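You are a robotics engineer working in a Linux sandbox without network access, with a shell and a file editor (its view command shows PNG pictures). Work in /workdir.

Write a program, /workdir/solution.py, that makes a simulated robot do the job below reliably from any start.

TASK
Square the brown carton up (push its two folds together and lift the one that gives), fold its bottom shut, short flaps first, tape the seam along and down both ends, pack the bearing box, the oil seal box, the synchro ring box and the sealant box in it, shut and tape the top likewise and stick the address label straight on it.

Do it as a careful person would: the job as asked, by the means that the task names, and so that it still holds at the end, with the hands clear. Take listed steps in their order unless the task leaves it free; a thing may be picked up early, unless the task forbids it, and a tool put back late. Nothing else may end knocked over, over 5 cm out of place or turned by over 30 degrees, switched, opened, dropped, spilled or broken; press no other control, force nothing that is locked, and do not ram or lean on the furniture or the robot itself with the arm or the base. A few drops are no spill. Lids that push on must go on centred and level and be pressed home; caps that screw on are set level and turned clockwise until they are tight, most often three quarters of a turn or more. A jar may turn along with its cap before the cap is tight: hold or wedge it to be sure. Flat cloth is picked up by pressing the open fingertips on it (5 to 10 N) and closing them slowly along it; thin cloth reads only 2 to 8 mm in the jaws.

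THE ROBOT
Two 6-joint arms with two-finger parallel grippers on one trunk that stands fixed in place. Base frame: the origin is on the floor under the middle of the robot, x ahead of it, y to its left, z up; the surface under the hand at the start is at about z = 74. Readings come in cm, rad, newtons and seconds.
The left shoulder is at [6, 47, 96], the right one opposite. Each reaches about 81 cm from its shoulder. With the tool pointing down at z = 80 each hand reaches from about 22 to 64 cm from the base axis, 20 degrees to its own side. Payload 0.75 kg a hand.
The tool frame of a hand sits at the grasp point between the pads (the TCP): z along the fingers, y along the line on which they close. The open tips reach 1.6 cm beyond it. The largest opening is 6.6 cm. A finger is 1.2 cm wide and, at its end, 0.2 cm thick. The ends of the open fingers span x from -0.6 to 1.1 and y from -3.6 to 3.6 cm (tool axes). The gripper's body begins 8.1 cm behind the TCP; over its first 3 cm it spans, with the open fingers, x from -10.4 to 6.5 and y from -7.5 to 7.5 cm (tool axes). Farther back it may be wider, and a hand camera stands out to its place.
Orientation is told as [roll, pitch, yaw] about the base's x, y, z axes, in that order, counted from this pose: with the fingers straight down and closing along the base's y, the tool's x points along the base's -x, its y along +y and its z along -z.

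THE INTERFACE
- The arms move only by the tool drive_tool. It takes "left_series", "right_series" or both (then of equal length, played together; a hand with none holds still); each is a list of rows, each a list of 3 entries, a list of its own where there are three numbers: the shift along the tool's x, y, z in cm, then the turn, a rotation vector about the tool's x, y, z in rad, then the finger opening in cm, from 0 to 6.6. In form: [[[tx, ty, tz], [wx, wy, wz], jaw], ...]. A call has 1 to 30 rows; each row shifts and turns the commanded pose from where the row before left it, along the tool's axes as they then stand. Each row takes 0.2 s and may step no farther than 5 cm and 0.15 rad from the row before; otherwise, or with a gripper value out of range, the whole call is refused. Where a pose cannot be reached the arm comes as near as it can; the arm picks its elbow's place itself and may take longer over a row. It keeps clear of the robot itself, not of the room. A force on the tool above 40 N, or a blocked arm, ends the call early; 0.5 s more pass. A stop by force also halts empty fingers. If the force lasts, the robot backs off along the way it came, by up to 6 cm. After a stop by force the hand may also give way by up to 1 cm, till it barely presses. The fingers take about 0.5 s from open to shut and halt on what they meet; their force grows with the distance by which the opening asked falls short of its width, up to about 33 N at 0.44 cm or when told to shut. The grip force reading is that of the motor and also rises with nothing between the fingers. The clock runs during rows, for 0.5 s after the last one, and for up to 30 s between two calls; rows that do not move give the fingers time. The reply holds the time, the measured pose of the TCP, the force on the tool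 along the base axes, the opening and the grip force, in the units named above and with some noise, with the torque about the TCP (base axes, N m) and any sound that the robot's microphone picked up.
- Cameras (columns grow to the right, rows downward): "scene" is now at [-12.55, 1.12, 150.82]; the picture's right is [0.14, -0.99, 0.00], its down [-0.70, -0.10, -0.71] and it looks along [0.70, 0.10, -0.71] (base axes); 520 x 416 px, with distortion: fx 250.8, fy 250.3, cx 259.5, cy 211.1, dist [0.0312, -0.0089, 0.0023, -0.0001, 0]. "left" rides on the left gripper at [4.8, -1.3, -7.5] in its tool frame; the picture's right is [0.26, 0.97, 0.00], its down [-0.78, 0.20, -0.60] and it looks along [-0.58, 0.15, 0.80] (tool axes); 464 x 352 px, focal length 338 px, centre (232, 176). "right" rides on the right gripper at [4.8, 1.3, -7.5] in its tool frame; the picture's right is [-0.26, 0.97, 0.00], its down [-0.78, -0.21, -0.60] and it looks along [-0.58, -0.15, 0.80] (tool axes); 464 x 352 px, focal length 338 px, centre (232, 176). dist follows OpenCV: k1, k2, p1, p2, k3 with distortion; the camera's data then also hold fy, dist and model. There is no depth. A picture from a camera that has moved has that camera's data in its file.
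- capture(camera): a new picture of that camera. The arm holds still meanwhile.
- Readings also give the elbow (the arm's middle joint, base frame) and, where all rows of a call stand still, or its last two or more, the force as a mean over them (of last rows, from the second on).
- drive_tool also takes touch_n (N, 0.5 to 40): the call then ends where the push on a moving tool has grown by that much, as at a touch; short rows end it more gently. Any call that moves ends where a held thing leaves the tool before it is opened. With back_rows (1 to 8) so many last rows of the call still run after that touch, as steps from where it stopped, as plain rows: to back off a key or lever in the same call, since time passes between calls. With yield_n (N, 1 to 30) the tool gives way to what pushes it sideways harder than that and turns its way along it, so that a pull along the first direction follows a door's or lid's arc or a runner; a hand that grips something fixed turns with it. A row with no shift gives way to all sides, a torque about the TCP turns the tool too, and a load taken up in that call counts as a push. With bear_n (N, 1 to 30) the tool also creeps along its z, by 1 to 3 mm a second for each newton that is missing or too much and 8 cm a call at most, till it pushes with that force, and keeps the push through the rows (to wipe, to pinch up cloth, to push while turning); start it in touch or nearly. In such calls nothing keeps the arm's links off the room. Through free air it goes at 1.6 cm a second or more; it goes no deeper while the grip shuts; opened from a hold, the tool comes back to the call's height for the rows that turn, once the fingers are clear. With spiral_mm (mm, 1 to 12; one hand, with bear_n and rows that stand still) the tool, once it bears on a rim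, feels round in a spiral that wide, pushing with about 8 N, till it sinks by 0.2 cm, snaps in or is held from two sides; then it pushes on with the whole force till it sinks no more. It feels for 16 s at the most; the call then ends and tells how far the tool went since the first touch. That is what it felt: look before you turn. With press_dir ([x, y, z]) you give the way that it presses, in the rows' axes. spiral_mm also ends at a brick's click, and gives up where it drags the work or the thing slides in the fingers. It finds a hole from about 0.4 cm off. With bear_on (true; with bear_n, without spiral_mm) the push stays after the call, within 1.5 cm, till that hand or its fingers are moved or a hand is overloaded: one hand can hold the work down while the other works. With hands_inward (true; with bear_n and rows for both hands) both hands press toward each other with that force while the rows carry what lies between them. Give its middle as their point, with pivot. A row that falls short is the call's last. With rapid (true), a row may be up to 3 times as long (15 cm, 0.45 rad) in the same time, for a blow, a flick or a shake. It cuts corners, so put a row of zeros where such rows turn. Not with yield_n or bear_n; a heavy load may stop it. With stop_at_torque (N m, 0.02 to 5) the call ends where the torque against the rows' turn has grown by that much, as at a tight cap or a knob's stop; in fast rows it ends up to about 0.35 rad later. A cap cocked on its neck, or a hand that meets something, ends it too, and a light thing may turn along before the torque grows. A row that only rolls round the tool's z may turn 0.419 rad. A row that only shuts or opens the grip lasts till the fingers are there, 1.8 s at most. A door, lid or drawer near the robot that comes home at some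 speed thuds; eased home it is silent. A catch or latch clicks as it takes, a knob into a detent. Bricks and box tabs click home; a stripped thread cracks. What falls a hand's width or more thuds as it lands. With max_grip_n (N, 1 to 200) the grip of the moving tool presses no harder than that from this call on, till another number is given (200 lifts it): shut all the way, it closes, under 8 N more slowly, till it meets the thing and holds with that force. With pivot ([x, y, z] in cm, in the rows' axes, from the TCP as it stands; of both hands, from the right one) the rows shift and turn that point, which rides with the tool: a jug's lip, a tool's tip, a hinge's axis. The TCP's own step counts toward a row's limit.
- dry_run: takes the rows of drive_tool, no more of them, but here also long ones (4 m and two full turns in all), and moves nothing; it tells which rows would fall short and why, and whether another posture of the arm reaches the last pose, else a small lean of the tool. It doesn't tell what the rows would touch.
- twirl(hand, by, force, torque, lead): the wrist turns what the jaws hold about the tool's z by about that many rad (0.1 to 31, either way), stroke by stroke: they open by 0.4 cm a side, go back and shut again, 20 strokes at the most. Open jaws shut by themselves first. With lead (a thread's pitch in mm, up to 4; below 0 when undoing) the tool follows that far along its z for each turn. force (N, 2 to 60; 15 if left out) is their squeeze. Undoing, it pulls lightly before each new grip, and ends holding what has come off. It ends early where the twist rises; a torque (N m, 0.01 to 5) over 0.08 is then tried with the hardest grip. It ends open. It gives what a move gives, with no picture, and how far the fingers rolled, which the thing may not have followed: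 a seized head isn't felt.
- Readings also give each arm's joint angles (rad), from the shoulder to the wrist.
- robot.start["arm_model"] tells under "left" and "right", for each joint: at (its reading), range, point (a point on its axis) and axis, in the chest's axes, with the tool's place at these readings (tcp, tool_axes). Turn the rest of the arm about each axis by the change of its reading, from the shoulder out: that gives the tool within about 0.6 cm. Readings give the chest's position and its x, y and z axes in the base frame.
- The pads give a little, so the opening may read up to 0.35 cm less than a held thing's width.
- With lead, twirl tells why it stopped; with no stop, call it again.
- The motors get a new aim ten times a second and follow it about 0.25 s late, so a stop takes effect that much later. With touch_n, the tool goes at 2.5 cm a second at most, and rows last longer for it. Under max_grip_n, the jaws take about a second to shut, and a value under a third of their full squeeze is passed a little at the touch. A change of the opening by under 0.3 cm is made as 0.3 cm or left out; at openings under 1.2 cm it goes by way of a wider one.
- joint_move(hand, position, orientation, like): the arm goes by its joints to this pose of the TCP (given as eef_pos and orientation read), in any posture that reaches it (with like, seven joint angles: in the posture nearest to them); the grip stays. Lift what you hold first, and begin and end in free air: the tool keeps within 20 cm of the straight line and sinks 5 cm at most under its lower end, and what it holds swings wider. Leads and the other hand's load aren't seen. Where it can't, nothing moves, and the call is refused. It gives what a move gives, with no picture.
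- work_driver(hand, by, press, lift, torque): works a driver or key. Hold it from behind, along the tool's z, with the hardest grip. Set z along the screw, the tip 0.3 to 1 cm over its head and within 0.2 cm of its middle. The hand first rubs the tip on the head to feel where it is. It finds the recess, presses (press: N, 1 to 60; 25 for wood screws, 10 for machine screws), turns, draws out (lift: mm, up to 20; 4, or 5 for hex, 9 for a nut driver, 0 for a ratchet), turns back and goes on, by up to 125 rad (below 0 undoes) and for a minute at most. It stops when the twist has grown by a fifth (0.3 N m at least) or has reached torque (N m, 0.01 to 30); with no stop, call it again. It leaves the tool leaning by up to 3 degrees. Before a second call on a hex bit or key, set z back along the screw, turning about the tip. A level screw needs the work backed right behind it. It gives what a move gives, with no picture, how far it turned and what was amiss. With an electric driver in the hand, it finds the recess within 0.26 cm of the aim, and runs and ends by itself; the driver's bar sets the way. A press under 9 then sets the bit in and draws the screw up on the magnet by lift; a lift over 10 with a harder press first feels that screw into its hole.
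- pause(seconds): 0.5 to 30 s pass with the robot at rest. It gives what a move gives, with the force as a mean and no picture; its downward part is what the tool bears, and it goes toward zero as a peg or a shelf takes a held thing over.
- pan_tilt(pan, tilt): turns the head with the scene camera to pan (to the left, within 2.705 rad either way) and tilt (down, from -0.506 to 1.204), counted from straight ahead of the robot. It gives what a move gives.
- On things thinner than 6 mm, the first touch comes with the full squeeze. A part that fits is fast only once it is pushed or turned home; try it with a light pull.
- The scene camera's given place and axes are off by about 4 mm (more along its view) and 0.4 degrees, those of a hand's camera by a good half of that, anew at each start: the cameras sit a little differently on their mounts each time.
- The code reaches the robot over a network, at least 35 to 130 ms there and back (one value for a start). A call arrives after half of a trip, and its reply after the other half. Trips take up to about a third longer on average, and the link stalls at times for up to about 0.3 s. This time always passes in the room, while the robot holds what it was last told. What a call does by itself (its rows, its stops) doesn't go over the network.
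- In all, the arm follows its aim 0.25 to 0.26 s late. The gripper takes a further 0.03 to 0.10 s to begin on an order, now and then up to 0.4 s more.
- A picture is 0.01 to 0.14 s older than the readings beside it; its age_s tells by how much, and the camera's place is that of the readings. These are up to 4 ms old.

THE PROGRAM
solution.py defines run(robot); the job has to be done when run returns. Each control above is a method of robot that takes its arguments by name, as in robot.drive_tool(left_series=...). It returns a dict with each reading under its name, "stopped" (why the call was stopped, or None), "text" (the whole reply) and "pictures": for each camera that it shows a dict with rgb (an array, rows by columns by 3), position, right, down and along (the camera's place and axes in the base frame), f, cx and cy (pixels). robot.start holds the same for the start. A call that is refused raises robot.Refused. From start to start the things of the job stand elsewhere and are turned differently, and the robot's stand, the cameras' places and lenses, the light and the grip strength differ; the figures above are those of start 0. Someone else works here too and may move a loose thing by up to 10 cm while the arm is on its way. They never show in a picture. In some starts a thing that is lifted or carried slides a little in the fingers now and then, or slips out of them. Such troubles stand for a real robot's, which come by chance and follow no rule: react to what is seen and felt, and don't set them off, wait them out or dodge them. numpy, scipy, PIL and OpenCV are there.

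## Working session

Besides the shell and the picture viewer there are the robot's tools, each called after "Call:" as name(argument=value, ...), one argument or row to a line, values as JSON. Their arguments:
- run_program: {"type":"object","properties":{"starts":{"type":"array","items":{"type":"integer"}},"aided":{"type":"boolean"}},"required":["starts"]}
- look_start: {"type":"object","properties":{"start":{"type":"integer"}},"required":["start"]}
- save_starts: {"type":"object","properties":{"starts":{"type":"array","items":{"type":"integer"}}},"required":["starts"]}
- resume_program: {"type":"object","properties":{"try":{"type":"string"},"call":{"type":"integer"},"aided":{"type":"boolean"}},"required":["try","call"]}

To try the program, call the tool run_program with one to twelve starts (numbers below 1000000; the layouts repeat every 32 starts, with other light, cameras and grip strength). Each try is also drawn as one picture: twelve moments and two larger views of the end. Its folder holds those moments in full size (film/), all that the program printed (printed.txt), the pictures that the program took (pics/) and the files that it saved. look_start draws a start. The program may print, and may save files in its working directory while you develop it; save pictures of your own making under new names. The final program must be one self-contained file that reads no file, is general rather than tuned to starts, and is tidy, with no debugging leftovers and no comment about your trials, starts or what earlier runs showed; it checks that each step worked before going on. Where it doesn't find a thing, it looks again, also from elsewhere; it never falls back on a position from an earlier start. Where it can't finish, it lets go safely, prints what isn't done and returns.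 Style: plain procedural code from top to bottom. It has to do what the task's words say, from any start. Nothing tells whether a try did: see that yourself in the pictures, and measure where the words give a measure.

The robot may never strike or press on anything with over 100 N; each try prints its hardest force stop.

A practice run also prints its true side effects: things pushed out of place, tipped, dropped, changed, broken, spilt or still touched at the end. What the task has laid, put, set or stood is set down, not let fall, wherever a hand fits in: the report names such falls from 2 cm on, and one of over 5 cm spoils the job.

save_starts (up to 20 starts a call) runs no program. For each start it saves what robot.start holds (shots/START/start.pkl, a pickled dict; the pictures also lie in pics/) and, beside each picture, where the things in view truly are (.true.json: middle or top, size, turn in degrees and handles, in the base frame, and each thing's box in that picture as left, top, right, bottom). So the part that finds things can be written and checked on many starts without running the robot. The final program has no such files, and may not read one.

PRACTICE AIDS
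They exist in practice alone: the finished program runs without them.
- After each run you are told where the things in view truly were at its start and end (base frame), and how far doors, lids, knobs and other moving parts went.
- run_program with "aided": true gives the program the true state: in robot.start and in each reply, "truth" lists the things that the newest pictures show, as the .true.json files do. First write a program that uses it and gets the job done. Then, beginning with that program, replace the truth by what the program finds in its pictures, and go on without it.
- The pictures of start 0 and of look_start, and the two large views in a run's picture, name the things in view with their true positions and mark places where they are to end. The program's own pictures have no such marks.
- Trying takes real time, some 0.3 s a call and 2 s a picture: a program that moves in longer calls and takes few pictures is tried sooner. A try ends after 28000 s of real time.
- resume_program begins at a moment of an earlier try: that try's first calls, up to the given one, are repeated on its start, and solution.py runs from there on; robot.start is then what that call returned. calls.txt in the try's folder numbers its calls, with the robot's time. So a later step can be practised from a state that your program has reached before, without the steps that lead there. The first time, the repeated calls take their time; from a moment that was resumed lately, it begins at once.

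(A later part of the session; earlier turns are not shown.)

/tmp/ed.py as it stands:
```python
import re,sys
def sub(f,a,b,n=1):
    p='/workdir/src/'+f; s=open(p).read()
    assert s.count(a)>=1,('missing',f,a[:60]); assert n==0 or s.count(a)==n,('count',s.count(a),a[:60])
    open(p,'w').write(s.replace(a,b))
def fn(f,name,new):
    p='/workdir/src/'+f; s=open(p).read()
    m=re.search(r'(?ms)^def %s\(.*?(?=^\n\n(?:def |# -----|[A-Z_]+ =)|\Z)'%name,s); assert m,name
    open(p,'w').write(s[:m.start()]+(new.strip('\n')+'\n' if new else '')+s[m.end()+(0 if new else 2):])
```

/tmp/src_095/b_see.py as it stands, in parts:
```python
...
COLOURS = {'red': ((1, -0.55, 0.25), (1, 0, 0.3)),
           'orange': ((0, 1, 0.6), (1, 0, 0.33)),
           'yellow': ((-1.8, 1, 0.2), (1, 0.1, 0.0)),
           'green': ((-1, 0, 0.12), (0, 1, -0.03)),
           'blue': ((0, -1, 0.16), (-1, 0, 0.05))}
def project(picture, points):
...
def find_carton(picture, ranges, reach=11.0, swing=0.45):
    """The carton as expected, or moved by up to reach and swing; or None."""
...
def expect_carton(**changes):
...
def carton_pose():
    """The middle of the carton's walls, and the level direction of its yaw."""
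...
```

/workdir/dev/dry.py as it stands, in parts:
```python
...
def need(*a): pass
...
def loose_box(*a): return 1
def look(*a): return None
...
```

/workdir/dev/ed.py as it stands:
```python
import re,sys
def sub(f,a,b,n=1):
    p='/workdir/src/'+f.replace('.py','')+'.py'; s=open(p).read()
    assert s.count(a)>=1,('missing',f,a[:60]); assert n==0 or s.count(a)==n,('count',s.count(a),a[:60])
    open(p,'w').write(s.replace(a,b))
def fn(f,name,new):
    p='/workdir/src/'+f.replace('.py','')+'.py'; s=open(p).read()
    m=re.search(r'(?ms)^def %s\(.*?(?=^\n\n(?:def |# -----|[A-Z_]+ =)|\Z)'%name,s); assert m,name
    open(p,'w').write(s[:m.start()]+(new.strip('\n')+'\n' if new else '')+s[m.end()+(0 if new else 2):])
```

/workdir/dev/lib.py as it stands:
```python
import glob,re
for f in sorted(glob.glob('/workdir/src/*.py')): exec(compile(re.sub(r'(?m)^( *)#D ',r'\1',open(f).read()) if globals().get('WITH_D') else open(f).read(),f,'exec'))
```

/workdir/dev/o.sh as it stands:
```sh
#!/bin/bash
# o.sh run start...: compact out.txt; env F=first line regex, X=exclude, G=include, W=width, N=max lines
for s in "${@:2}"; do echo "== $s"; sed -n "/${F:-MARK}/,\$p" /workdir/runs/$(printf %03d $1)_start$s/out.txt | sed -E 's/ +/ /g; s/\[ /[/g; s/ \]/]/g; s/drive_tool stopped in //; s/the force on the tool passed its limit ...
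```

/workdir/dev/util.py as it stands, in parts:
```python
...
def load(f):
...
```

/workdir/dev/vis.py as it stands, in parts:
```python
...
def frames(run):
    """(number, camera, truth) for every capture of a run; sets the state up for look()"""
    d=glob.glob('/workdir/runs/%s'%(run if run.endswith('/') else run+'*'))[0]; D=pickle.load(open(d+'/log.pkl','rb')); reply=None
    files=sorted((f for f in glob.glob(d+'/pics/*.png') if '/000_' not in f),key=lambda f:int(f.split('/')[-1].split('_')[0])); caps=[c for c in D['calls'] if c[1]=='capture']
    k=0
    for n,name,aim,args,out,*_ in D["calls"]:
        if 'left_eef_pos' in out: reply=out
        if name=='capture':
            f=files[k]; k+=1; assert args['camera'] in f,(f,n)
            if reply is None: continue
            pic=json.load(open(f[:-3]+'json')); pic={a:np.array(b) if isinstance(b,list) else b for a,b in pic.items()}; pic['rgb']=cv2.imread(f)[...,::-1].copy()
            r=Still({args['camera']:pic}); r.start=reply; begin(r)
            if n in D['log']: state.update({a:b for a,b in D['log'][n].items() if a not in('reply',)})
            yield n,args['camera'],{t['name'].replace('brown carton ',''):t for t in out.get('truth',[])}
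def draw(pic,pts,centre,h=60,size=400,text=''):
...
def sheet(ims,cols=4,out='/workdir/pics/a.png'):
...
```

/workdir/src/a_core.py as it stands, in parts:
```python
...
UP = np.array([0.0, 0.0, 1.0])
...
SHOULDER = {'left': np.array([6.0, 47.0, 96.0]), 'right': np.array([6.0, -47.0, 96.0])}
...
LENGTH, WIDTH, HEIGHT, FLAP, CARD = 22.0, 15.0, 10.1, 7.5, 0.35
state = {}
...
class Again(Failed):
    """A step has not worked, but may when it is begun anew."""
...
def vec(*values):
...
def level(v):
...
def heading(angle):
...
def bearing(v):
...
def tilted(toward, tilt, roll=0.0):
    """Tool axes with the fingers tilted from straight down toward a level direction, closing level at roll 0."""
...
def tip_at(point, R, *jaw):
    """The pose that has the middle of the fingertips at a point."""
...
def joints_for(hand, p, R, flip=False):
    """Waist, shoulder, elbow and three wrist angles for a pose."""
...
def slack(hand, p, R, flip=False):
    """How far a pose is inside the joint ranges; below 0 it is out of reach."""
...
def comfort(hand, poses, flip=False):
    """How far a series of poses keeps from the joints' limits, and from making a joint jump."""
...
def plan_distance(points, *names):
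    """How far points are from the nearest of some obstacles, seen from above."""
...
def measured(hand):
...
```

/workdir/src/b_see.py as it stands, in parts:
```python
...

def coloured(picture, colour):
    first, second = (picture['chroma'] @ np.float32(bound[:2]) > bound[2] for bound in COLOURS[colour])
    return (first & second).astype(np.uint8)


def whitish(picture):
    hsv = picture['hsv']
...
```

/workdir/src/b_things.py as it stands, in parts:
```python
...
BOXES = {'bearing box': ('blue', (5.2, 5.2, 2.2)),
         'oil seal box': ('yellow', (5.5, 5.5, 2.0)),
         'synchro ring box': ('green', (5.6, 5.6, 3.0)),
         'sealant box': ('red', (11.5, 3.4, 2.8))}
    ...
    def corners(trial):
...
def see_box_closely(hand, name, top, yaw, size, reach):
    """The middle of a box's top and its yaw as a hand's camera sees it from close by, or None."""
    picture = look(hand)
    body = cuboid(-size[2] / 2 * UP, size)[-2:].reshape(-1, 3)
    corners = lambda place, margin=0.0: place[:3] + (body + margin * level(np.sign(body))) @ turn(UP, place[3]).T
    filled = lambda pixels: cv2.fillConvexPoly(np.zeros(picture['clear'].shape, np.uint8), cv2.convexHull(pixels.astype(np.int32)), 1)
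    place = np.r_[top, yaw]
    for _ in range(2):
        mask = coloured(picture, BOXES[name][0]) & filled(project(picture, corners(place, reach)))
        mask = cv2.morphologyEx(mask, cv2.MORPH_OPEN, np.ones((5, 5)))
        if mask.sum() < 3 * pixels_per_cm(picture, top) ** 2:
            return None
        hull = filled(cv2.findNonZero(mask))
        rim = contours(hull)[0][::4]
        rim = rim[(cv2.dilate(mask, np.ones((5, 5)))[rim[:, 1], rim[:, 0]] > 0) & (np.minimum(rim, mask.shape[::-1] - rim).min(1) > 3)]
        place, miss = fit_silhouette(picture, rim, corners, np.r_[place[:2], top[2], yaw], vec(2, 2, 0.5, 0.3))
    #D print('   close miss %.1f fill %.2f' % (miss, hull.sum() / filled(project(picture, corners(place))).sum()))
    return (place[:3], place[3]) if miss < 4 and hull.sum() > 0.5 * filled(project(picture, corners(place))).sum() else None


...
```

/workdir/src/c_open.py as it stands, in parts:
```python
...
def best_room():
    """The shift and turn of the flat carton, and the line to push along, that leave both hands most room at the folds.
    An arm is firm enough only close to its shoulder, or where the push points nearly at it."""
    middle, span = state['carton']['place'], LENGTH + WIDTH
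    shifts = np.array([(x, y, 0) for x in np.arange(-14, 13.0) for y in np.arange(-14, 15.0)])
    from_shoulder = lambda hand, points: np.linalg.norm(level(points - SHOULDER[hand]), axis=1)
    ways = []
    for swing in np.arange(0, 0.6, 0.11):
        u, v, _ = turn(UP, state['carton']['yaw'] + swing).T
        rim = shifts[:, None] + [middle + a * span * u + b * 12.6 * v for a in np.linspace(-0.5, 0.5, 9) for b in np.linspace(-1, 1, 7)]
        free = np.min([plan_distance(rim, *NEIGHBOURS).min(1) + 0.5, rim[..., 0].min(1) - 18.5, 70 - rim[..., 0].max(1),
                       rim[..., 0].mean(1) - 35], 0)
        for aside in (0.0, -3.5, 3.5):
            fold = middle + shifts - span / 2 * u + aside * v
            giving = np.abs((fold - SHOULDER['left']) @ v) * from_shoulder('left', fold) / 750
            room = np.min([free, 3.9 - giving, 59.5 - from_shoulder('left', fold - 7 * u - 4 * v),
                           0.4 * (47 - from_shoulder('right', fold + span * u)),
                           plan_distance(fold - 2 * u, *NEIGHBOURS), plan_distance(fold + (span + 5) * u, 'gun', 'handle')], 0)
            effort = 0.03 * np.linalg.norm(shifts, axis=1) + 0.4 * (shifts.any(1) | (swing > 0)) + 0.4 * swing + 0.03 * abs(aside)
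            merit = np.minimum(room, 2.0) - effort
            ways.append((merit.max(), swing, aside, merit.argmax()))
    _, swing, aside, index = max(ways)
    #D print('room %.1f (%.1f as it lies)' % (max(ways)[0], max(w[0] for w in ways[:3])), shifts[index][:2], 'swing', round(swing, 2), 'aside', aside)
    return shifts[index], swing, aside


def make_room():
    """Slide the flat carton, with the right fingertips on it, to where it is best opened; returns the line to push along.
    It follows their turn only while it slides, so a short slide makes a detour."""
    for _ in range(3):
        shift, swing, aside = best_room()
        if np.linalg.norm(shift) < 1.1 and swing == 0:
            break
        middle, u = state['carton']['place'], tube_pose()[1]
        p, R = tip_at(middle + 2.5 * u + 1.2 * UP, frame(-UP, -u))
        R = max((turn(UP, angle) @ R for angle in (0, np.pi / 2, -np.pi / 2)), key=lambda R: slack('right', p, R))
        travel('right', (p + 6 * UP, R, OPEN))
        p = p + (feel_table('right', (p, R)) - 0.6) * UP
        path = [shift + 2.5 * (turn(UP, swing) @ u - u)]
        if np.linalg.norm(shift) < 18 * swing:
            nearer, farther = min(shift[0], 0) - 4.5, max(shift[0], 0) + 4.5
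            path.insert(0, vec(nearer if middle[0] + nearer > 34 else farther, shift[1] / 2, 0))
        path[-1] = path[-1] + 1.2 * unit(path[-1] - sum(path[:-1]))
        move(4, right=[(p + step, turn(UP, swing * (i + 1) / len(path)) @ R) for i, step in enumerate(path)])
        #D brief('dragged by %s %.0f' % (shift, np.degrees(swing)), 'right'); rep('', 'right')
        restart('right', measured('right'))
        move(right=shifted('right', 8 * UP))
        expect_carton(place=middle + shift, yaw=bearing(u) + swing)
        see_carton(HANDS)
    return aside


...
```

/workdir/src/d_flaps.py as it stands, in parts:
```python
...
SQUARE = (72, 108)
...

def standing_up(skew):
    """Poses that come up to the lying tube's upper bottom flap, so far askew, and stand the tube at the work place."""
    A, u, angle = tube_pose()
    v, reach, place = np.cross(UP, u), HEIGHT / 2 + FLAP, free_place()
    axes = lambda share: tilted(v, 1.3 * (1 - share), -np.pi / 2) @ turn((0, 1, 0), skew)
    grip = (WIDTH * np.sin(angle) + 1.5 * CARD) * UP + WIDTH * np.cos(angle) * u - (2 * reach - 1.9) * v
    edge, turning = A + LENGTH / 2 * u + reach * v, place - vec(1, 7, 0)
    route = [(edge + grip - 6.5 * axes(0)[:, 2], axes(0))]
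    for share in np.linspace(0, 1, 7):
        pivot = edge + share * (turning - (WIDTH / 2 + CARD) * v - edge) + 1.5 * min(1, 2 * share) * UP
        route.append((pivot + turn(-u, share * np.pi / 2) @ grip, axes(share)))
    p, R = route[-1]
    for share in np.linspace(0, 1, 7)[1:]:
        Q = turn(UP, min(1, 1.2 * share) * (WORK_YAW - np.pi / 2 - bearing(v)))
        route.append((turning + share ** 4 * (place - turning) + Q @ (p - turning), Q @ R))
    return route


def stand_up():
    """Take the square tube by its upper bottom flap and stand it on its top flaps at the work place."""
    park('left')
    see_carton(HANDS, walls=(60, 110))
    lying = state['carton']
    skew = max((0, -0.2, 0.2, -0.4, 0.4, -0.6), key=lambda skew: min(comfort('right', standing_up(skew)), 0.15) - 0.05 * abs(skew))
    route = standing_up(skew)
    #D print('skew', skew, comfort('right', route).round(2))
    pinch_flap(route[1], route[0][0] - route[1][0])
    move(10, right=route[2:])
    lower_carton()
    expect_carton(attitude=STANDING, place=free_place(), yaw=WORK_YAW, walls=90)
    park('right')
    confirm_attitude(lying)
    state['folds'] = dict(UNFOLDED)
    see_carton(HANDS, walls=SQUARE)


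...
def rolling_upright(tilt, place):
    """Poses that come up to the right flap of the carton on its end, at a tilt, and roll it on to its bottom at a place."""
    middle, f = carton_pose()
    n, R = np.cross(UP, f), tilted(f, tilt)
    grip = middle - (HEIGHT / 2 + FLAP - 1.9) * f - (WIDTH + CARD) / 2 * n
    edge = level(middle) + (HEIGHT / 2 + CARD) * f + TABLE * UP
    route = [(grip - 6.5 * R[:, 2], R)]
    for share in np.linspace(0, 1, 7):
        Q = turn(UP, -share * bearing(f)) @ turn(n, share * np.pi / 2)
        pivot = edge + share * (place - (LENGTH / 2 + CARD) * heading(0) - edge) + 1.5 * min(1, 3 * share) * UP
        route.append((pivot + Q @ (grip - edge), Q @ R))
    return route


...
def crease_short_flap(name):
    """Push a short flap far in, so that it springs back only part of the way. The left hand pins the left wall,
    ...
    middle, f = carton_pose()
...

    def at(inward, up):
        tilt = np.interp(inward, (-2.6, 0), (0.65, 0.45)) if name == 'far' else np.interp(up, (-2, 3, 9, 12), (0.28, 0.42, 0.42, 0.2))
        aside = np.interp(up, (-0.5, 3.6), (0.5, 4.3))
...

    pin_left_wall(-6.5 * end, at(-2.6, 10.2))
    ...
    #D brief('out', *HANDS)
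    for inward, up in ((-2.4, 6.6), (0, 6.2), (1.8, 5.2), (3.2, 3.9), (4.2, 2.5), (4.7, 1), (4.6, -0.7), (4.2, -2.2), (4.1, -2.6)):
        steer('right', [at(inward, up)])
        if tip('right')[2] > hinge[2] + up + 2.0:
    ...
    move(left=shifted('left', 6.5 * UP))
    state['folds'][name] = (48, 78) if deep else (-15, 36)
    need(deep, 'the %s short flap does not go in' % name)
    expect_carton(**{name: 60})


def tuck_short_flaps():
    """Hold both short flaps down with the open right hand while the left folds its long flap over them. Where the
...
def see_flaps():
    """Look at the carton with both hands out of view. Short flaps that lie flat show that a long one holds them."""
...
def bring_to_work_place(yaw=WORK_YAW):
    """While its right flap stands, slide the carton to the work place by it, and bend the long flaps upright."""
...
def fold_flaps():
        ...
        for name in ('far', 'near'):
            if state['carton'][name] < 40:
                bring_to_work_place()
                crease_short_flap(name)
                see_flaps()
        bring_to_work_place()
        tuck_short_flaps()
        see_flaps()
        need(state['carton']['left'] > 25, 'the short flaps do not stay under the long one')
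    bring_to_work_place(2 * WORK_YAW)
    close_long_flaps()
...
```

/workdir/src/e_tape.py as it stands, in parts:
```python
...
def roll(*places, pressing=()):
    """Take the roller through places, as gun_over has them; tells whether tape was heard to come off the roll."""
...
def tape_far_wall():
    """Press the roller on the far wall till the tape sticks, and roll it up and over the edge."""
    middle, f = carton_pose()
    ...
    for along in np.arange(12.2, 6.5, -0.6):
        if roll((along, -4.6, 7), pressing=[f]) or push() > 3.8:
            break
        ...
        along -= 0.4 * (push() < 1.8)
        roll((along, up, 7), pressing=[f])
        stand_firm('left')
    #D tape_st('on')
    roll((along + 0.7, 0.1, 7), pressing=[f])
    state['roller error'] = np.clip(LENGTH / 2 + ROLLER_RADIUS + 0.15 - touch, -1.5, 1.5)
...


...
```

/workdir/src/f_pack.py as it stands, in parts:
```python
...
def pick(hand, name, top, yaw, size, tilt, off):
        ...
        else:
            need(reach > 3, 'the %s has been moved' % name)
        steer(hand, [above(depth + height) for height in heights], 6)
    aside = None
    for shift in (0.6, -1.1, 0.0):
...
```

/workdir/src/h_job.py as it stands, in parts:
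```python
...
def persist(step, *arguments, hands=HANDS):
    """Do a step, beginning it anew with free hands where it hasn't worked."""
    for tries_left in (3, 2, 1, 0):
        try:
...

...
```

```bash
cd /workdir && cp -r src /tmp/src_097 && cat > /tmp/e1.py <<'E'
exec(open('/workdir/dev/ed.py').read())
sub('d_flaps',"np.interp(inward, (-2.6, 0), (0.65, 0.45))","np.interp(inward, (-2.6, 3.2), (0.65, 0.45))")
sub('d_flaps',"""    for inward, up in ((-2.4, 6.6), (0, 6.2), (1.8, 5.2), (3.2, 3.9), (4.2, 2.5), (4.7, 1), (4.6, -0.7), (4.2, -2.2), (4.1, -2.6)):
""","""    for inward, up in ((-2.4, 6.4 - 0.3 * end), (0, 6.0 - 0.3 * end), (1.8, 5.0), (3.2, 3.8), (4.2, 2.5), (4.6, 1), (4.5, -0.7),
                       (4.2, -2.2), (4.1, -2.6)):
""")
sub('e_tape','''    middle, f = carton_pose()
    roll((14.3, -4, 9, -6), (14, -4.6, 8), (13.4, -4.6, 7), (12.8, -4.6, 7))
''','''    middle, f = carton_pose()
    on_wall = lambda along, up: roll((along, up, np.interp(along, (6.5, 12.8), (-8, 7))), pressing=[f])
    roll((14.3, -4, 9, -6), (14, -4.6, 8), (13.4, -4.6, 7), (12.8, -4.6, 7))
''')
sub('e_tape','''"""Press the roller on the far wall till the tape sticks, and roll it up and over the edge."""''',
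'''"""Press the roller on the far wall till the tape sticks, and roll it up and over the edge. The hand presses by
    turning, which keeps the gun upright and its frame off the edge."""''')
sub('e_tape',"if roll((along, -4.6, 7), pressing=[f]) or push() > 3.8:","if on_wall(along, -4.6) or push() > 3.8:")
sub('e_tape',"roll((along, up, 7), pressing=[f])","on_wall(along, up)")
sub('e_tape',"roll((along + 0.7, 0.1, 7), pressing=[f])","on_wall(along + 0.7, 0.1)")
E
python3 /tmp/e1.py; cat > /tmp/t39.py <<'E'
exec(open('/workdir/dev/vis.py').read())
import re
for run in sys.argv[1:]:
  for d in sorted(glob.glob('/workdir/runs/%s_start*'%run)):
    txt=open(d+'/out.txt').read(); ns=[int(m.group(1)) for m in re.finditer(r'#(\d+) deep',txt)]; row=[]
    try:
      for n,cam,T in frames(d[14:]+'/'):
        if ns and n>ns[0] and cam=='scene':
            ns.pop(0); pic=look()
            folds=dict(state['folds']); name='near' if folds['near'][0]>40 else 'far'; folds[name]=(-15,78)
            c=find_carton(pic,dict(walls=SQUARE,**folds)); row.append('%s %.0f'%(name[0],c[name]))
    except Exception as e: row.append(repr(e)[:40])
    print(d[-12:],row)
E
python3 /tmp/t39.py 095 097
```

```text
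/095_start67 ['f 56', 'n 58', 'f 60', 'n 56']
/095_start68 ['f 48', 'n 38', 'f 57', 'n 63']
/095_start70 ['f 60', 'n 45', 'f 42', 'n 60']
/095_start71 ['f 54', 'n 42']
/095_start72 ['f 57', 'n 44']
/095_start74 ['f 57', 'n 40', 'f 36', 'n 62']
/095_start75 ['f 18', 'n 36', 'f 63', 'n 63']
/095_start77 []
/095_start78 ['f 48', 'n 38', 'f 44', 'n 63']
/095_start79 ['f 60', 'n 39', 'f 36', 'n 60']
/095_start88 ['f 48', 'n 62', 'f 30', 'n 63']
/095_start90 ['f 54', 'n 52']
097_start103 ['f 58', 'n 68', 'f 44', 'n 63']
097_start104 ['f 56', 'n 39']
097_start109 ['f 45', 'n 62']
097_start112 ['f 64', 'n 62']
097_start113 ['f 60', 'n 38', 'f 60', 'n 57']
097_start115 ['f 58', 'n 36', 'f 57', 'n 57']
097_start117 ['f -2', 'n 68']
097_start118 ['f 46', 'n 36', 'f 60', 'n 58']
097_start121 ['f 46', 'n 60', 'f 42', 'n 62']
097_start123 []
097_start125 ['f 60', 'n 60', 'f 44', 'n 56']
097_start126 ['f 54', 'n 42']
```

```bash
cd /workdir && cat > /tmp/e2.py <<'E'
exec(open('/workdir/dev/ed.py').read())
sub('d_flaps',"""    state['folds'][name] = (48, 78) if deep else (-15, 36)
    need(deep, 'the %s short flap does not go in' % name)
    expect_carton(**{name: 60})
""","""    state['folds'][name] = (-15, 78)
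    need(deep, 'the %s short flap does not go in' % name)
    expect_carton(**{name: 60})
    see_flaps()
    need(state['carton'][name] > 12, 'the finger has missed the %s short flap' % name)
    state['folds'][name] = (48, 78)
    see_flaps()
""")
sub('d_flaps',"""            if state['carton'][name] < 40:
                bring_to_work_place()
                crease_short_flap(name)
                see_flaps()
        bring_to_work_place()
        tuck_short_flaps()
        see_flaps()
        need(state['carton']['left'] > 25, 'the short flaps do not stay under the long one')
""","""            if state['folds'][name][0] < 40:
                bring_to_work_place()
                crease_short_flap(name)
        bring_to_work_place()
        tuck_short_flaps()
        see_flaps()
        if state['carton']['left'] < 25:
            state['folds'].update(far=(30, 78), near=(30, 78))
            raise Again('the short flaps do not stay under the long one')
""")
sub('d_flaps','''def standing_up(skew):
    """Poses that come up to the lying tube's upper bottom flap, so far askew, and stand the tube at the work place."""''',
'''def standing_up(skew, aside):
    """Poses that come up to the lying tube's upper bottom flap, so far askew and aside from its middle, and stand
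    the tube at the work place."""''')
sub('d_flaps',"* UP + WIDTH * np.cos(angle) * u - (2 * reach - 1.9) * v","* UP + (WIDTH * np.cos(angle) - aside) * u - (2 * reach - 1.9) * v")
sub('d_flaps',"""    skew = max((0, -0.2, 0.2, -0.4, 0.4, -0.6), key=lambda skew: min(comfort('right', standing_up(skew)), 0.15) - 0.05 * abs(skew))
    route = standing_up(skew)
    #D print('skew', skew, comfort('right', route).round(2))
""","""    way = max(((skew, aside) for skew in np.arange(-0.6, 0.51, 0.1) for aside in (0, 3, 5)),
              key=lambda way: min(comfort('right', standing_up(*way)), 0.15) - 0.05 * abs(way[0]) - 0.012 * way[1])
    route = standing_up(*way)
    #D print('skew', np.round(way, 1), comfort('right', route).round(2))
""")
sub('c_open',"for swing in np.arange(0, 0.6, 0.11):","for swing in 0.11 * np.arange(-3, 6):")
sub('c_open',"""plan_distance(fold + (span + 5) * u, 'gun', 'handle')], 0)
            effort = 0.03 * np.linalg.norm(shifts, axis=1) + 0.4 * (shifts.any(1) | (swing > 0)) + 0.4 * swing + 0.03 * abs(aside)
            merit = np.minimum(room, 2.0) - effort
""","""plan_distance(fold + (span + 5) * u, 'gun', 'handle')], 0)
            effort = 0.03 * np.linalg.norm(shifts, axis=1) + 0.4 * (shifts.any(1) | (swing != 0)) + 0.4 * abs(swing) + 0.03 * abs(aside)
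            merit = np.minimum(room, min(2.0, -9 * (bearing(u) + 0.9))) - effort
""")
sub('c_open',"max(w[0] for w in ways[:3])","max(w[0] for w in ways[9:12])")
sub('c_open',"if np.linalg.norm(shift) < 18 * swing:","if np.linalg.norm(shift) < 18 * abs(swing):")
sub('c_open',"""An arm is firm enough only close to its shoulder, or where the push points nearly at it.\"\"\"""","""An arm is firm enough only close to its shoulder, or where the push points nearly at it. The tube's near end must
    not face the right shoulder, as that hand takes it from there.\"\"\"""")
sub('h_job',"for tries_left in (3, 2, 1, 0):","for tries_left in reversed(range(5)):")
E
python3 /tmp/e2.py; cat dev/dry.py | head -70
```

```text
# kinematic dry run of the whole job on the 32 layouts, with ideal sight
import sys; sys.path.insert(0,'/workdir/dev')
exec(open('/workdir/dev/fake.py').read().split('def brief')[0])
from layouts import things, flatpose
def setup(s):
    r=Fake(); begin(r); T=things(s); A,a=flatpose(T); u=heading(a); A=np.r_[A,TABLE]
    state.pop('gun home',None); state.pop('board home',None)
    c=dict.fromkeys(FLAP_NAMES+('lower',),0.0); c.update(walls=2.0,attitude=LYING,place=A+18.5*u,yaw=a); note_carton(c)
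    g=T.get('red tape gun') or {'centre':(45,c['place'][1]-30,76.9),'yaw':0}
    G=turn(UP,np.radians(g['yaw'])); roller=vec(*g['centre'])+G@vec(14.15,-5.05,0); state['gun']=(roller,G)
    state['obstacles']['gun'] = (roller + G @ vec(-7.4, 5.1, 0), G, (17.2, 12.6, 2 * GUN_HALF_WIDTH))
    state['obstacles']['handle'] = (roller + G @ HANDLE.mean((0, 1)), G, np.ptp(HANDLE, axis=(0, 1)))
    bx={n:(vec(*T[n]['centre'])+BOXES[n][1][2]/2*UP,np.radians(T[n]['yaw'])) for n in BOXES if n in T}
    b=T.get('order board') or {'centre':np.mean([v[0] for v in bx.values()],0),'yaw':T['bearing box']['yaw']-4}
    state['obstacles']['board']=(vec(*b['centre'][:2],76),turn(UP,np.radians(b['yaw'])),(20,26,4))
    l=T.get('address label') or {'centre':(63,b['centre'][1]-5,81.5),'yaw':-90}; al=heading(np.radians(l['yaw']+90))
    state['label']=(vec(*l['centre']),al)
    state['obstacles']['feeder']=(vec(*l['centre'])+2.6*al-3.75*UP,turn(UP,bearing(al)),FEEDER)
    state['bx']=bx
    for n in BOXES:
        t,y=bx.get(n) or list(bx.values())[0]; state['obstacles'][n]=(t-UP,turn(UP,y),BOXES[n][1])
    return r
def see_carton(*a,**k): pass
def confirm_carton(): pass
def confirm_attitude(b): pass
def see_gun(*a): pass
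def see_label(): pass
def watch_gun(): pass
def follow_carton(): pass
def stick_to_near_wall(lean): roll((-15,-1.5,lean,.35),(-11.5,-1.5,lean,.35)); return -11.5,.35
def press_down(h,depth=4.2):
    g=state['goal'][h]; move(**{h:(g[0]-(depth-4 if depth>4 else depth)*UP,g[1])}); move(**{h:g})
def check_tape(): pass
def seam_taped(p): return 0
def need(*a): pass
def need_box(*a): pass
def feel_table(hand,pose,heights=0): move(**{hand:pose}); return 0.0
def see_held_gun(h): return h,1
def see_handle(h): return h
def see_box(n): return (state["bx"].get(n) or list(state["bx"].values())[0])+(BOXES[n][1],)
def loose_box(*a): return 1
def look(*a): return None
def in_carton(n): return True
def see_box_closely(h,n,top,yaw,size,reach): return top,yaw
def find_label(p,z,reg,yaw=0): return vec(reg[0],reg[1],z),heading(yaw)
def see_held_label(h,al): return tip(h)+4*al,bearing(al)
def seek(w,f,*a): return f(None)
def gap(h): return 2.2 if state.get('gg') is None else state['gg']
_squeeze=squeeze
def squeeze(*a): _squeeze(*a); return True
_sb=slide_board
def see_board(): pass
def slide_board(sh):
    _sb(sh)
    for n in ['board']+list(BOXES): o=state['obstacles'][n]; state['obstacles'][n]=(o[0]+sh,)+o[1:]
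    for n in state['bx']: state['bx'][n]=(state['bx'][n][0]+sh,state['bx'][n][1])
_relay=relay
def relay(n,top,yaw,size):
    sp=relay_spot(); _relay(n,top,yaw,size); state['bx'][n]=(sp+BOXES[n][1][2]*UP,bearing(state['goal']['left'][1][:,0])*0+0.3)
_raise=raise_tube
def raise_tube(A,u,d): _raise(A,u,d)
_jm=joint_move
def joint_move(h,q):
    q0=joints(h); c=clearance(h,q0+(q-q0)*np.linspace(0.15,0.85,12)[:,None]).min(); state['clr']=min(state.get('clr',9),c); _jm(h,q)
def park(h): travel(h,(vec(30,50*SIDE[h],108),tilted(heading(0),.5)))
STEPS=[('way',make_way),('sq',square_up),('stand',stand_up),('fold',fold_flaps),('take',take_gun),('lay',lay_tape),('back',put_gun_back),('park',lambda:[park(h) for h in HANDS]),('tip',tip_on_end),('upr',set_upright),('splay',ready_for_packing)]+[('p%d'%i,lambda n=n:pack(n)) for i,n in enumerate(BOXES)]+[('fold2',fold_flaps),('park',lambda:[park(h) for h in HANDS]),('label',put_label_on),('press',press_label)]
def dry(s,lim=0.0,only=None):
    r=setup(s); out=[]
    for name,fn in STEPS:
        r.worst={}; state['clr']=9
```

```bash
cd /workdir && cat > /tmp/t40.py <<'E'
exec(open('/workdir/dev/vis.py').read())
cases=[]
for run in ('094','095','097'):
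  for d in sorted(glob.glob('/workdir/runs/%s_start*'%run)):
    try:
      D=pickle.load(open(d+'/log.pkl','rb')); m=D['marks']
      lo=[v for k,v in m.items() if k.startswith('8 ')]; hi=[v for k,v in m.items() if k.startswith('12 ')] or [9999]
      last={}
      for n,cam,T in frames(d[14:]+'/'):
        if cam=='scene' and (lo and lo[0]<n<hi[0] or 6<n<9):
            pic=None
            for name in BOXES:
                t=T.get(name)
                if t and t['centre'][2]<78 and np.linalg.norm(level(vec(*t['centre'])-state['carton']['place']))>12 and np.linalg.norm(measured('right')[0]-t['centre'])>18 and np.linalg.norm(measured('left')[0]-t['centre'])>18 and (name not in last or np.linalg.norm(last[name]-t['centre'])>1):
                    last[name]=vec(*t['centre'])
                    pic=pic or look()
                    cases.append((d[-12:],n,name,t,{k:v for k,v in pic.items()},{k:state[k] for k in ('carton','obstacles')}))
    except Exception as e: print(d,repr(e)[:60])
print(len(cases))
for c in cases:
    c[4]['hsv']=c[4]['hsv'].astype(np.float16); c[4]['chroma']=c[4]['chroma'].astype(np.float16); c[4]['edges']={0:c[4]['edges'][0].astype(np.float16)} if c[4]['edges'][0].dtype!=np.float16 else c[4]['edges']
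pickle.dump(cases,open('/tmp/boxcases.pkl','wb'))
E
python3 /tmp/t40.py; ls -la /tmp/boxcases.pkl
```

```text
270
-rw-r--r-- 1 agent agent 1042327719 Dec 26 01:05 /tmp/boxcases.pkl
```

```bash
cd /workdir && cat > /tmp/t41.py <<'E'
exec(open('/workdir/dev/vis.py').read())
cases=pickle.load(open('/tmp/boxcases.pkl','rb'))
old=coloured
def v_open(picture,colour):
    m=old(picture,colour); return cv2.morphologyEx(m,cv2.MORPH_OPEN,np.ones((2,2))) if colour=='yellow' else m
def v_green(picture,colour):
    m=old(picture,colour); return m & ~cv2.dilate(old(picture,'green'),np.ones((5,5))) if colour=='yellow' else m
for tag,fn_ in (('old',old),('green',v_green)):
    coloured=fn_; errs=[]; bad=[]
    for run,n,name,t,pic,st in cases:
        if tag!='old' and name!='oil seal box': continue
        pic=dict(pic,hsv=pic['hsv'].astype(np.float32),chroma=pic['chroma'].astype(np.float32),edges={0:pic['edges'][0].astype(np.float32)})
        state.update(st); state['fallen']=set()
        f=loose_box(pic,name); e=99 if f is None else np.linalg.norm(level(f[0]-t['centre']))
        errs.append(e)
        if e>1.6: bad.append((run[-8:],n,name[:4],round(e,1)))
    print(tag,len(errs),np.percentile(errs,[50,90,97]).round(1),bad)
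E
python3 /tmp/t41.py; python3 dev/dry.py 2>&1 | cut -c1-230
```

```text
old 270 [0.2 0.8 1.2] [('_start50', 604, 'bear', 99), ('_start72', 506, 'sync', 2.1), ('_start90', 410, 'bear', 99), ('_start90', 410, 'oil ', 3.8), ('start126', 450, 'oil ', 99)]
green 69 [0.3 0.9 1.2] []
0 | fold:r far@d234 -0.02 | [ 41.2 -11. ]
1 | fold:r far@d234 -0.02 | [ 41.2 -11. ]
2 | fold:r far@d234 -0.02 | [ 41.2 -11. ]
3 | fold:r far@d234 -0.02 | [ 41.2 -11. ]
4 | fold:r far@d234 -0.02 | [ 41.2 -11. ]
5 | fold:r far@d234 -0.02 | [ 41.2 -11. ]
6 | upr:clr0.0 | [ 39. -17.]
7 | fold:r far@d234 -0.02 | [ 41.2 -11. ]
8 | fold:r far@d234 -0.02 | [ 41.2 -11. ]
9 | upr:clr0.1 | p3:clr-0.2 | [ 39.2 -15.5]
10 | fold:r far@d234 -0.02 | [ 41.2 -11. ]
11 | fold:r far@d234 -0.02 | [ 41.2 -11. ]
12 | fold:r far@d234 -0.02 | [ 41.2 -11. ]
13 | fold:r far@d234 -0.02 | [ 41.2 -11. ]
14 | fold:r far@d234 -0.02 | [ 41.2 -11. ]
15 | fold:r far@d234 -0.02 | [ 41.2 -11. ]
16 | fold:r far@d234 -0.02 | [ 41.2 -11. ]
17 | fold:r far@d234 -0.02 | [ 41.2 -11. ]
18 | [ 40.1 -13.5]
19 | fold:r far@d234 -0.02 | [ 41.2 -11. ]
20 | fold:r far@d234 -0.02 | [ 41.2 -11. ]
21 | fold:r far@d234 -0.02 | [ 41.2 -11. ]
22 | fold:r far@d234 -0.02 | [ 41.2 -11. ]
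23 | upr:clr0.0 | label:clr0.2 | [ 39. -17.]
24 | fold:r far@d234 -0.02 | [ 41.2 -11. ]
25 | fold:r far@d234 -0.02 | [ 41.2 -11. ]
26 | upr:clr-0.0 | [ 39.  -17.5]
27 | fold:r far@d234 -0.02 | [ 41.2 -11. ]
28 | upr:clr-0.0 | [ 39.  -17.5]
29 | fold:r far@d234 -0.02 | [ 41.2 -11. ]
30 | fold:r far@d234 -0.02 | [ 41.2 -11. ]
31 | fold:r far@d234 -0.02 | [ 41.2 -11. ]
```

```bash
cd /workdir && cat > /tmp/e3.py <<'E'
exec(open('/workdir/dev/ed.py').read())
sub('d_flaps',"np.interp(inward, (-2.6, 3.2), (0.65, 0.45))","np.interp(inward, (-2.1, 3.2), (0.68, 0.45))")
sub('d_flaps',"((-2.4, 6.4 - 0.3 * end), (0,","((-2.2, 6.4 - 0.3 * end), (0,")
sub('b_see',"""def coloured(picture, colour):
    first, second = (picture['chroma'] @ np.float32(bound[:2]) > bound[2] for bound in COLOURS[colour])
    return (first & second).astype(np.uint8)
""",'''def coloured(picture, colour):
    """The mask of a colour. The rim of a green thing on wood looks yellow, and is left out."""
    first, second = (picture['chroma'] @ np.float32(bound[:2]) > bound[2] for bound in COLOURS[colour])
    rims = cv2.dilate(coloured(picture, 'green'), np.ones((5, 5))) if colour == 'yellow' else 0
    return (first & second & (rims == 0)).astype(np.uint8)
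''')
sub('b_things',"""    return (place[:3], place[3]) if miss < 4 and hull.sum() > 0.5 * filled(project(picture, corners(place))).sum() else None
""","""    whole = hull.sum() > 0.5 * filled(project(picture, corners(place))).sum()
    return (place[:3], place[3]) if whole and miss < 4 and abs(place[2] - top[2]) < 3 else None
""")
sub('f_pack',"""        else:
            need(reach > 3, 'the %s has been moved' % name)
""","""        elif reach < 3:
            state['fallen'].discard(name)
            raise Again('the %s is not as it seemed from afar' % name)
""")
E
python3 /tmp/e3.py; python3 dev/dry.py 0 6 2>&1 | cut -c1-230; cat > /tmp/t42.py <<'E'
WITH_D=True
exec(open('/workdir/dev/vis.py').read())
DBGV=True
cases=pickle.load(open('/tmp/boxcases.pkl','rb')); ims=[]
for run,n,name,t,pic,st in cases:
    if (run[-2:],n,name[:4]) in (('50',604,'bear'),('90',410,'bear'),('72',506,'sync')):
        pic=dict(pic,hsv=pic['hsv'].astype(np.float32),chroma=pic['chroma'].astype(np.float32),edges={0:pic['edges'][0].astype(np.float32)})
        state.update(st); state['fallen']=set(); c=vec(*t['centre']); print(run,t['centre'],t.get('tilt'),state['carton']['place'],loose_box(pic,name))
        ims.append(draw(pic,c[None],c,50,330,run))
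sheet(ims,3)
E
python3 /tmp/t42.py; grep -h "close (array" runs/097*/out.txt | sed -E 's/.*close \(array\(\[[^,]*,[^,]*, *([-0-9.]+).*/\1/' | sort -n | sed -n '1,4p;$p' | paste -s;  grep -h "close (array" runs/097*/out.txt | sed -E 's/.*close \(array\(\[[^,]*,[^,]*, *([-0-9.]+).*/\1/' | sort -n | tail -8 | paste -s
```

```text
0 | fold:r far@d234 -0.02 | [ 41.2 -11. ]
6 | upr:clr0.0 | [ 39. -17.]
bearing box [(0.13, array([80., 10.]), 2.2)]
/094_start50 [21.7, -49.5, 77.2] 17 [ 38.25 -25.67  74.  ] None
synchro ring box [(1.05, array([61., 17.]), 3.0)]
/095_start72 [59.4, 17.0, 76.4] 0 [ 38.7  -21.37  74.  ] (array([61.47, 17.01, 77.9 ]), -0.07273098320775917, (5.6, 5.6, 3.0))
bearing box []
/095_start90 [24.2, -51.9, 75.9] 0 [ 37.95 -30.18  74.  ] None
-1.25	-1.2	-1.13	-0.62	6.16
0.62	0.63	0.65	0.71	0.77	6.1	6.14	6.16
```

View /workdir/pics/a.png

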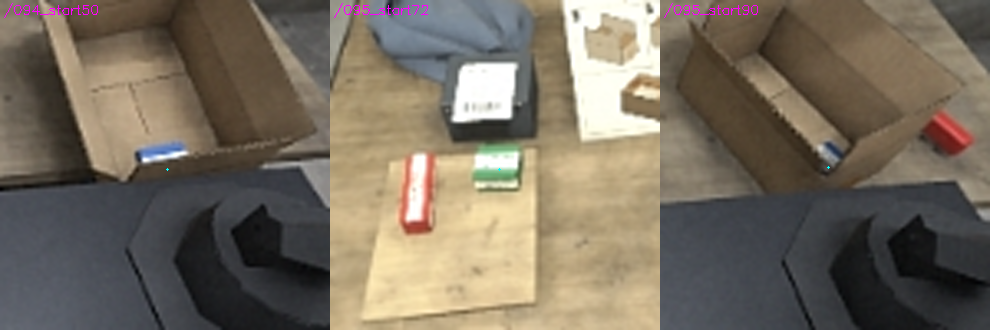

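```bash
cd /workdir && rm /tmp/boxcases.pkl; sed -n 232,235p src/d_flaps.py; cat > /tmp/t43.py <<'E'
exec(open('/workdir/dev/lib.py').read())
for place,yaw in (((41.2,-11),.06),((42.2,-10),.06),((42.2,-10),.18),((42.2,-10),-.04)):
  f=heading(yaw); n=np.cross(UP,f); hinge=vec(*place,86.6)+11*f+4.7*UP
  for sched in (((-2.1,3.2),(.68,.45)),((-2.1,0,3.2),(.68,.62,.47)),((-2.1,1.8,4.2),(.68,.58,.45))):
    out=[]
    for i,u in ((-2.6,10.2),(-2.6,8.3),(-2.2,6.1),(0,5.7),(1.8,5),(3.2,3.8),(4.2,2.5),(4.6,1),(4.5,-.7),(4.2,-2.2)):
        t=np.interp(i,*sched); a=np.interp(u,(-.5,3.6),(.5,4.3))
        p,R,_=tip_at(hinge-i*f+a*n+u*UP,tilted(f,t,np.pi/2),0); q=joints_for('right',p,R)
        out.append('%.2f(%.0f,%.1f)'%(slack('right',p,R),np.linalg.norm(p-20*R[:,2]-SHOULDER['right']),u+9.7*np.cos(t)-7.5*np.sin(t)))
    print(place,yaw,*out)
E
python3 /tmp/t43.py
```

```text
    deep = tip('right')[2] < hinge[2] - 0.5
    state['trim']['right'][2] = 0
    move(right=[shifted('right', (4 - up) * UP), at(5.5, 12)] if deep else shifted('right', (11 - up) * UP))
    move(left=shifted('left', 6.5 * UP))
(41.2, -11) 0.06 0.25(58,13.0) 0.33(57,11.1) 0.42(56,8.9) 0.43(56,9.6) 0.45(56,9.8) 0.48(55,9.3) 0.55(54,8.0) 0.53(52,6.5) 0.52(51,4.8) 0.51(50,3.3)
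(41.2, -11) 0.06 0.25(58,13.0) 0.33(57,11.1) 0.42(56,8.9) 0.47(55,9.2) 0.48(55,9.5) 0.50(55,9.1) 0.53(53,7.8) 0.51(52,6.3) 0.50(50,4.6) 0.49(50,3.1)
(41.2, -11) 0.06 0.25(58,13.0) 0.33(57,11.1) 0.42(56,8.9) 0.48(55,9.2) 0.51(55,9.0) 0.53(55,8.7) 0.55(54,8.0) 0.53(52,6.5) 0.52(51,4.8) 0.51(50,3.3)
(42.2, -10) 0.06 0.09(59,13.0) 0.18(58,11.1) 0.29(57,8.9) 0.31(57,9.6) 0.33(57,9.8) 0.36(57,9.3) 0.51(55,8.0) 0.55(53,6.5) 0.54(52,4.8) 0.53(52,3.3)
(42.2, -10) 0.06 0.09(59,13.0) 0.18(58,11.1) 0.29(57,8.9) 0.36(57,9.2) 0.37(57,9.5) 0.39(56,9.1) 0.54(55,7.8) 0.53(53,6.3) 0.52(52,4.6) 0.51(51,3.1)
(42.2, -10) 0.06 0.09(59,13.0) 0.18(58,11.1) 0.29(57,8.9) 0.37(57,9.2) 0.43(56,9.0) 0.44(56,8.7) 0.51(55,8.0) 0.55(53,6.5) 0.54(52,4.8) 0.53(52,3.3)
(42.2, -10) 0.18 0.14(59,13.0) 0.22(58,11.1) 0.33(57,8.9) 0.35(57,9.6) 0.37(57,9.8) 0.41(56,9.3) 0.55(55,8.0) 0.63(53,6.5) 0.64(52,4.8) 0.62(52,3.3)
(42.2, -10) 0.18 0.14(59,13.0) 0.22(58,11.1) 0.33(57,8.9) 0.40(56,9.2) 0.41(56,9.5) 0.44(56,9.1) 0.58(54,7.8) 0.64(53,6.3) 0.65(51,4.6) 0.63(51,3.1)
(42.2, -10) 0.18 0.14(59,13.0) 0.22(58,11.1) 0.33(57,8.9) 0.41(56,9.2) 0.47(55,9.0) 0.48(55,8.7) 0.55(55,8.0) 0.63(53,6.5) 0.64(52,4.8) 0.62(52,3.3)
(42.2, -10) -0.04 0.05(59,13.0) 0.15(59,11.1) 0.26(58,8.9) 0.28(58,9.6) 0.29(57,9.8) 0.32(57,9.3) 0.47(55,8.0) 0.45(54,6.5) 0.44(52,4.8) 0.42(52,3.3)
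(42.2, -10) -0.04 0.05(59,13.0) 0.15(59,11.1) 0.26(58,8.9) 0.32(57,9.2) 0.33(57,9.5) 0.35(57,9.1) 0.46(55,7.8) 0.43(53,6.3) 0.41(52,4.6) 0.40(52,3.1)
(42.2, -10) -0.04 0.05(59,13.0) 0.15(59,11.1) 0.26(58,8.9) 0.33(57,9.2) 0.39(56,9.0) 0.40(56,8.7) 0.47(55,8.0) 0.45(54,6.5) 0.44(52,4.8) 0.42(52,3.3)
```

```bash
cd /workdir && python3 - <<'E'
exec(open('/workdir/dev/ed.py').read())
sub('d_flaps',"at(5.5, 12)]","at(6.5, 11.5)]")
E
python3 dev/dry.py 0 6 | cut -c1-200; for s in 103 113 115 118 121 125; do G="Once more|STOP|OUT OF|thud|stuck|landed|^label \[|REFUSED|straighten|done" W=110 dev/o.sh 97 $s | sed -E 's/ nom .*//' | paste -s -d'|' | cut -c1-900; done
```

```text
0 | fold:r far@d234 -0.05 | [ 41.2 -11. ]
6 | upr:clr0.0 | [ 39. -17.]
== 103|#35 STOP row 2 (left hand):  43 N |#38 STOP row 3 (left hand):  43 N |#39 STOP row 4 (left hand):  40 N |#57 STOP row 3 (right hand):  40 N |#261 stuck 0.2|#585 straighten c [41.6 -10.8 79.3] yaw 4 th 90 bB90 bT8 fB90 fT17 l [38.9 -5.3 90.1] r [41.7 -18.5 87]|#765 not stuck 0.2|#774 stuck -1.2|label [-0.59 0.11 0] -0.9 ([40.2, -9.9, 84.5], -89.0, 0) c [40.8 -9.8 79.2] yaw 3 th 90 bT90|The job is done.
== 113|#37 STOP row 2 (left hand):  40 N |#48 STOP row 2 (left hand):  40 N |#271 stuck 0.2|Once more, as the oil seal box has been moved|#637 straighten c [41.9 -11.6 79.2] yaw 3 th 90 bB90 bT8 fT5 lB90 l [38.9 -5 89.9] r [42 -18.5 87.2]|#718 STOP row 12 (right hand):  43 N |#719 OUT OF REACH ['right row 3 (row 3: joint 6 at its end (1 is at the shoulder); shor']|#816 stuck 0.2|#856 STOP row 8 (left hand): the arm was blocked (hand on something outside); the commanded pose is now the m|#858 STOP row 23 (left hand):  40 N |label [-0.73 -1.28 0] -2.4 ([39.8, -13.3, 84.5], -90.0, 0) c [40.7 -12 79.2] yaw 3 th 89 bT90 lT90|The job is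 done.
== 115|#36 STOP row 1 (right hand):  42 N |#47 STOP row 3 (right hand): the arm was blocked (hand on something outside); the commanded pose is now the |#68 STOP row 2 (left hand):  40 N |#73 STOP row 4 (right hand): the arm was blocked (hand on something outside); the commanded pose is now the |#75 STOP row 3 (right hand): the arm was blocked (hand on something outside); the commanded pose is now the |#76 STOP row 10 (right hand): the arm was blocked (hand on something outside); the commanded pose is now the|#85 STOP row 3 (right hand):  41 N |#291 stuck 0.2|REFUSED joint_move it found no way there; nothing moved|Once more, as the bearing box has been moved|#629 straighten c [41.6 -11.3 79.2] yaw 3 th 90 bB90 bT7 fB90 fT17 l [38.8 -5.2 90] r [42 -18.6 87.2]|#701 STOP row 2 (right hand):  40 N |#710 STOP row 2 (right hand):  44 N |#811 not stuck 0.2|#822 stuck -1.2|label [-1.46 0.48 0] 0.
== 118|#36 STOP row 2 (left hand):  40 N |#58 STOP row 3 (right hand):  40 N |#262 stuck 0.2|#561 STOP joint_move stopped (right hand): the held thing left the tool; the commanded pose is now the measure|Once more, as the sealant box is not well in the hand|#616 straighten c [42.1 -11.9 79.2] yaw 3 th 90 bB90 bT10 fT13 lB90 l [38.8 -4.8 90] r [42.1 -18.7 87.2]|#688 STOP row 2 (right hand):  40 N |#791 not stuck 0.2|#802 not stuck -1.2|#812 stuck 1.6|label [-0.77 0.37 0] 2.6 ([40.1, -9.9, 84.5], -88.0, 2) c [41 -10.3 79.2] yaw -0 th 89 bT90|The job is done.
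== 121|#37 STOP row 2 (left hand):  40 N |#38 STOP row 4 (right hand):  45 N |#88 STOP row 2 (left hand):  40 N |#106 STOP row 3 (right hand):  40 N |#324 not stuck 0.2|#334 stuck -1.2|Once more, as the tape does not reach down the near end|#433 not stuck 0.2|#445 stuck -1.2|#768 straighten c [41.4 -11.5 79.3] yaw 7 th 90 bB90 bT11 fT11 lB90 l [38.8 -5.1 89.8] r [41.6 -18.3 86.9]|#945 not stuck 0.2|#956 stuck -1.2|label [-0.58 -0.09 0] -1.0 ([40.3, -10.4, 84.5], -90.0, 0) c [40.9 -10.2 79.2] yaw 2 th 90 bT90|The job is done.
== 125|#38 STOP row 2 (left hand):  43 N |#270 not stuck 0.2|#281 not stuck -1.2|#292 stuck 1.6|#621 straighten c [41.7 -11.7 79.2] yaw 2 th 88 bB90 bT10 fT4 rB90 l [39.1 -5.1 90.3] r [42.3 -18.7 87.3]|#691 straighten c [41.9 -11.3 79.2] yaw 4 th 88 bB90 lB90 lT61 rB90 rT58 l [39 -4.3 90] r [42.2 -18.9 87.2]|#714 STOP row 2 (right hand):  44 N |#827 not stuck 0.2|#838 not stuck -1.2|#848 not stuck 1.6|#858 stuck 0.2|#892 STOP row 8 (left hand): the arm was blocked (hand on something outside); the commanded pose is now the m|label [-0.91 0.11 0] 2.1 ([39.5, -12.3, 84.5], -89.0, 0) c [40.5 -12.4 79.2] yaw 0 th 89 bT90 lT90|The job is done.
```

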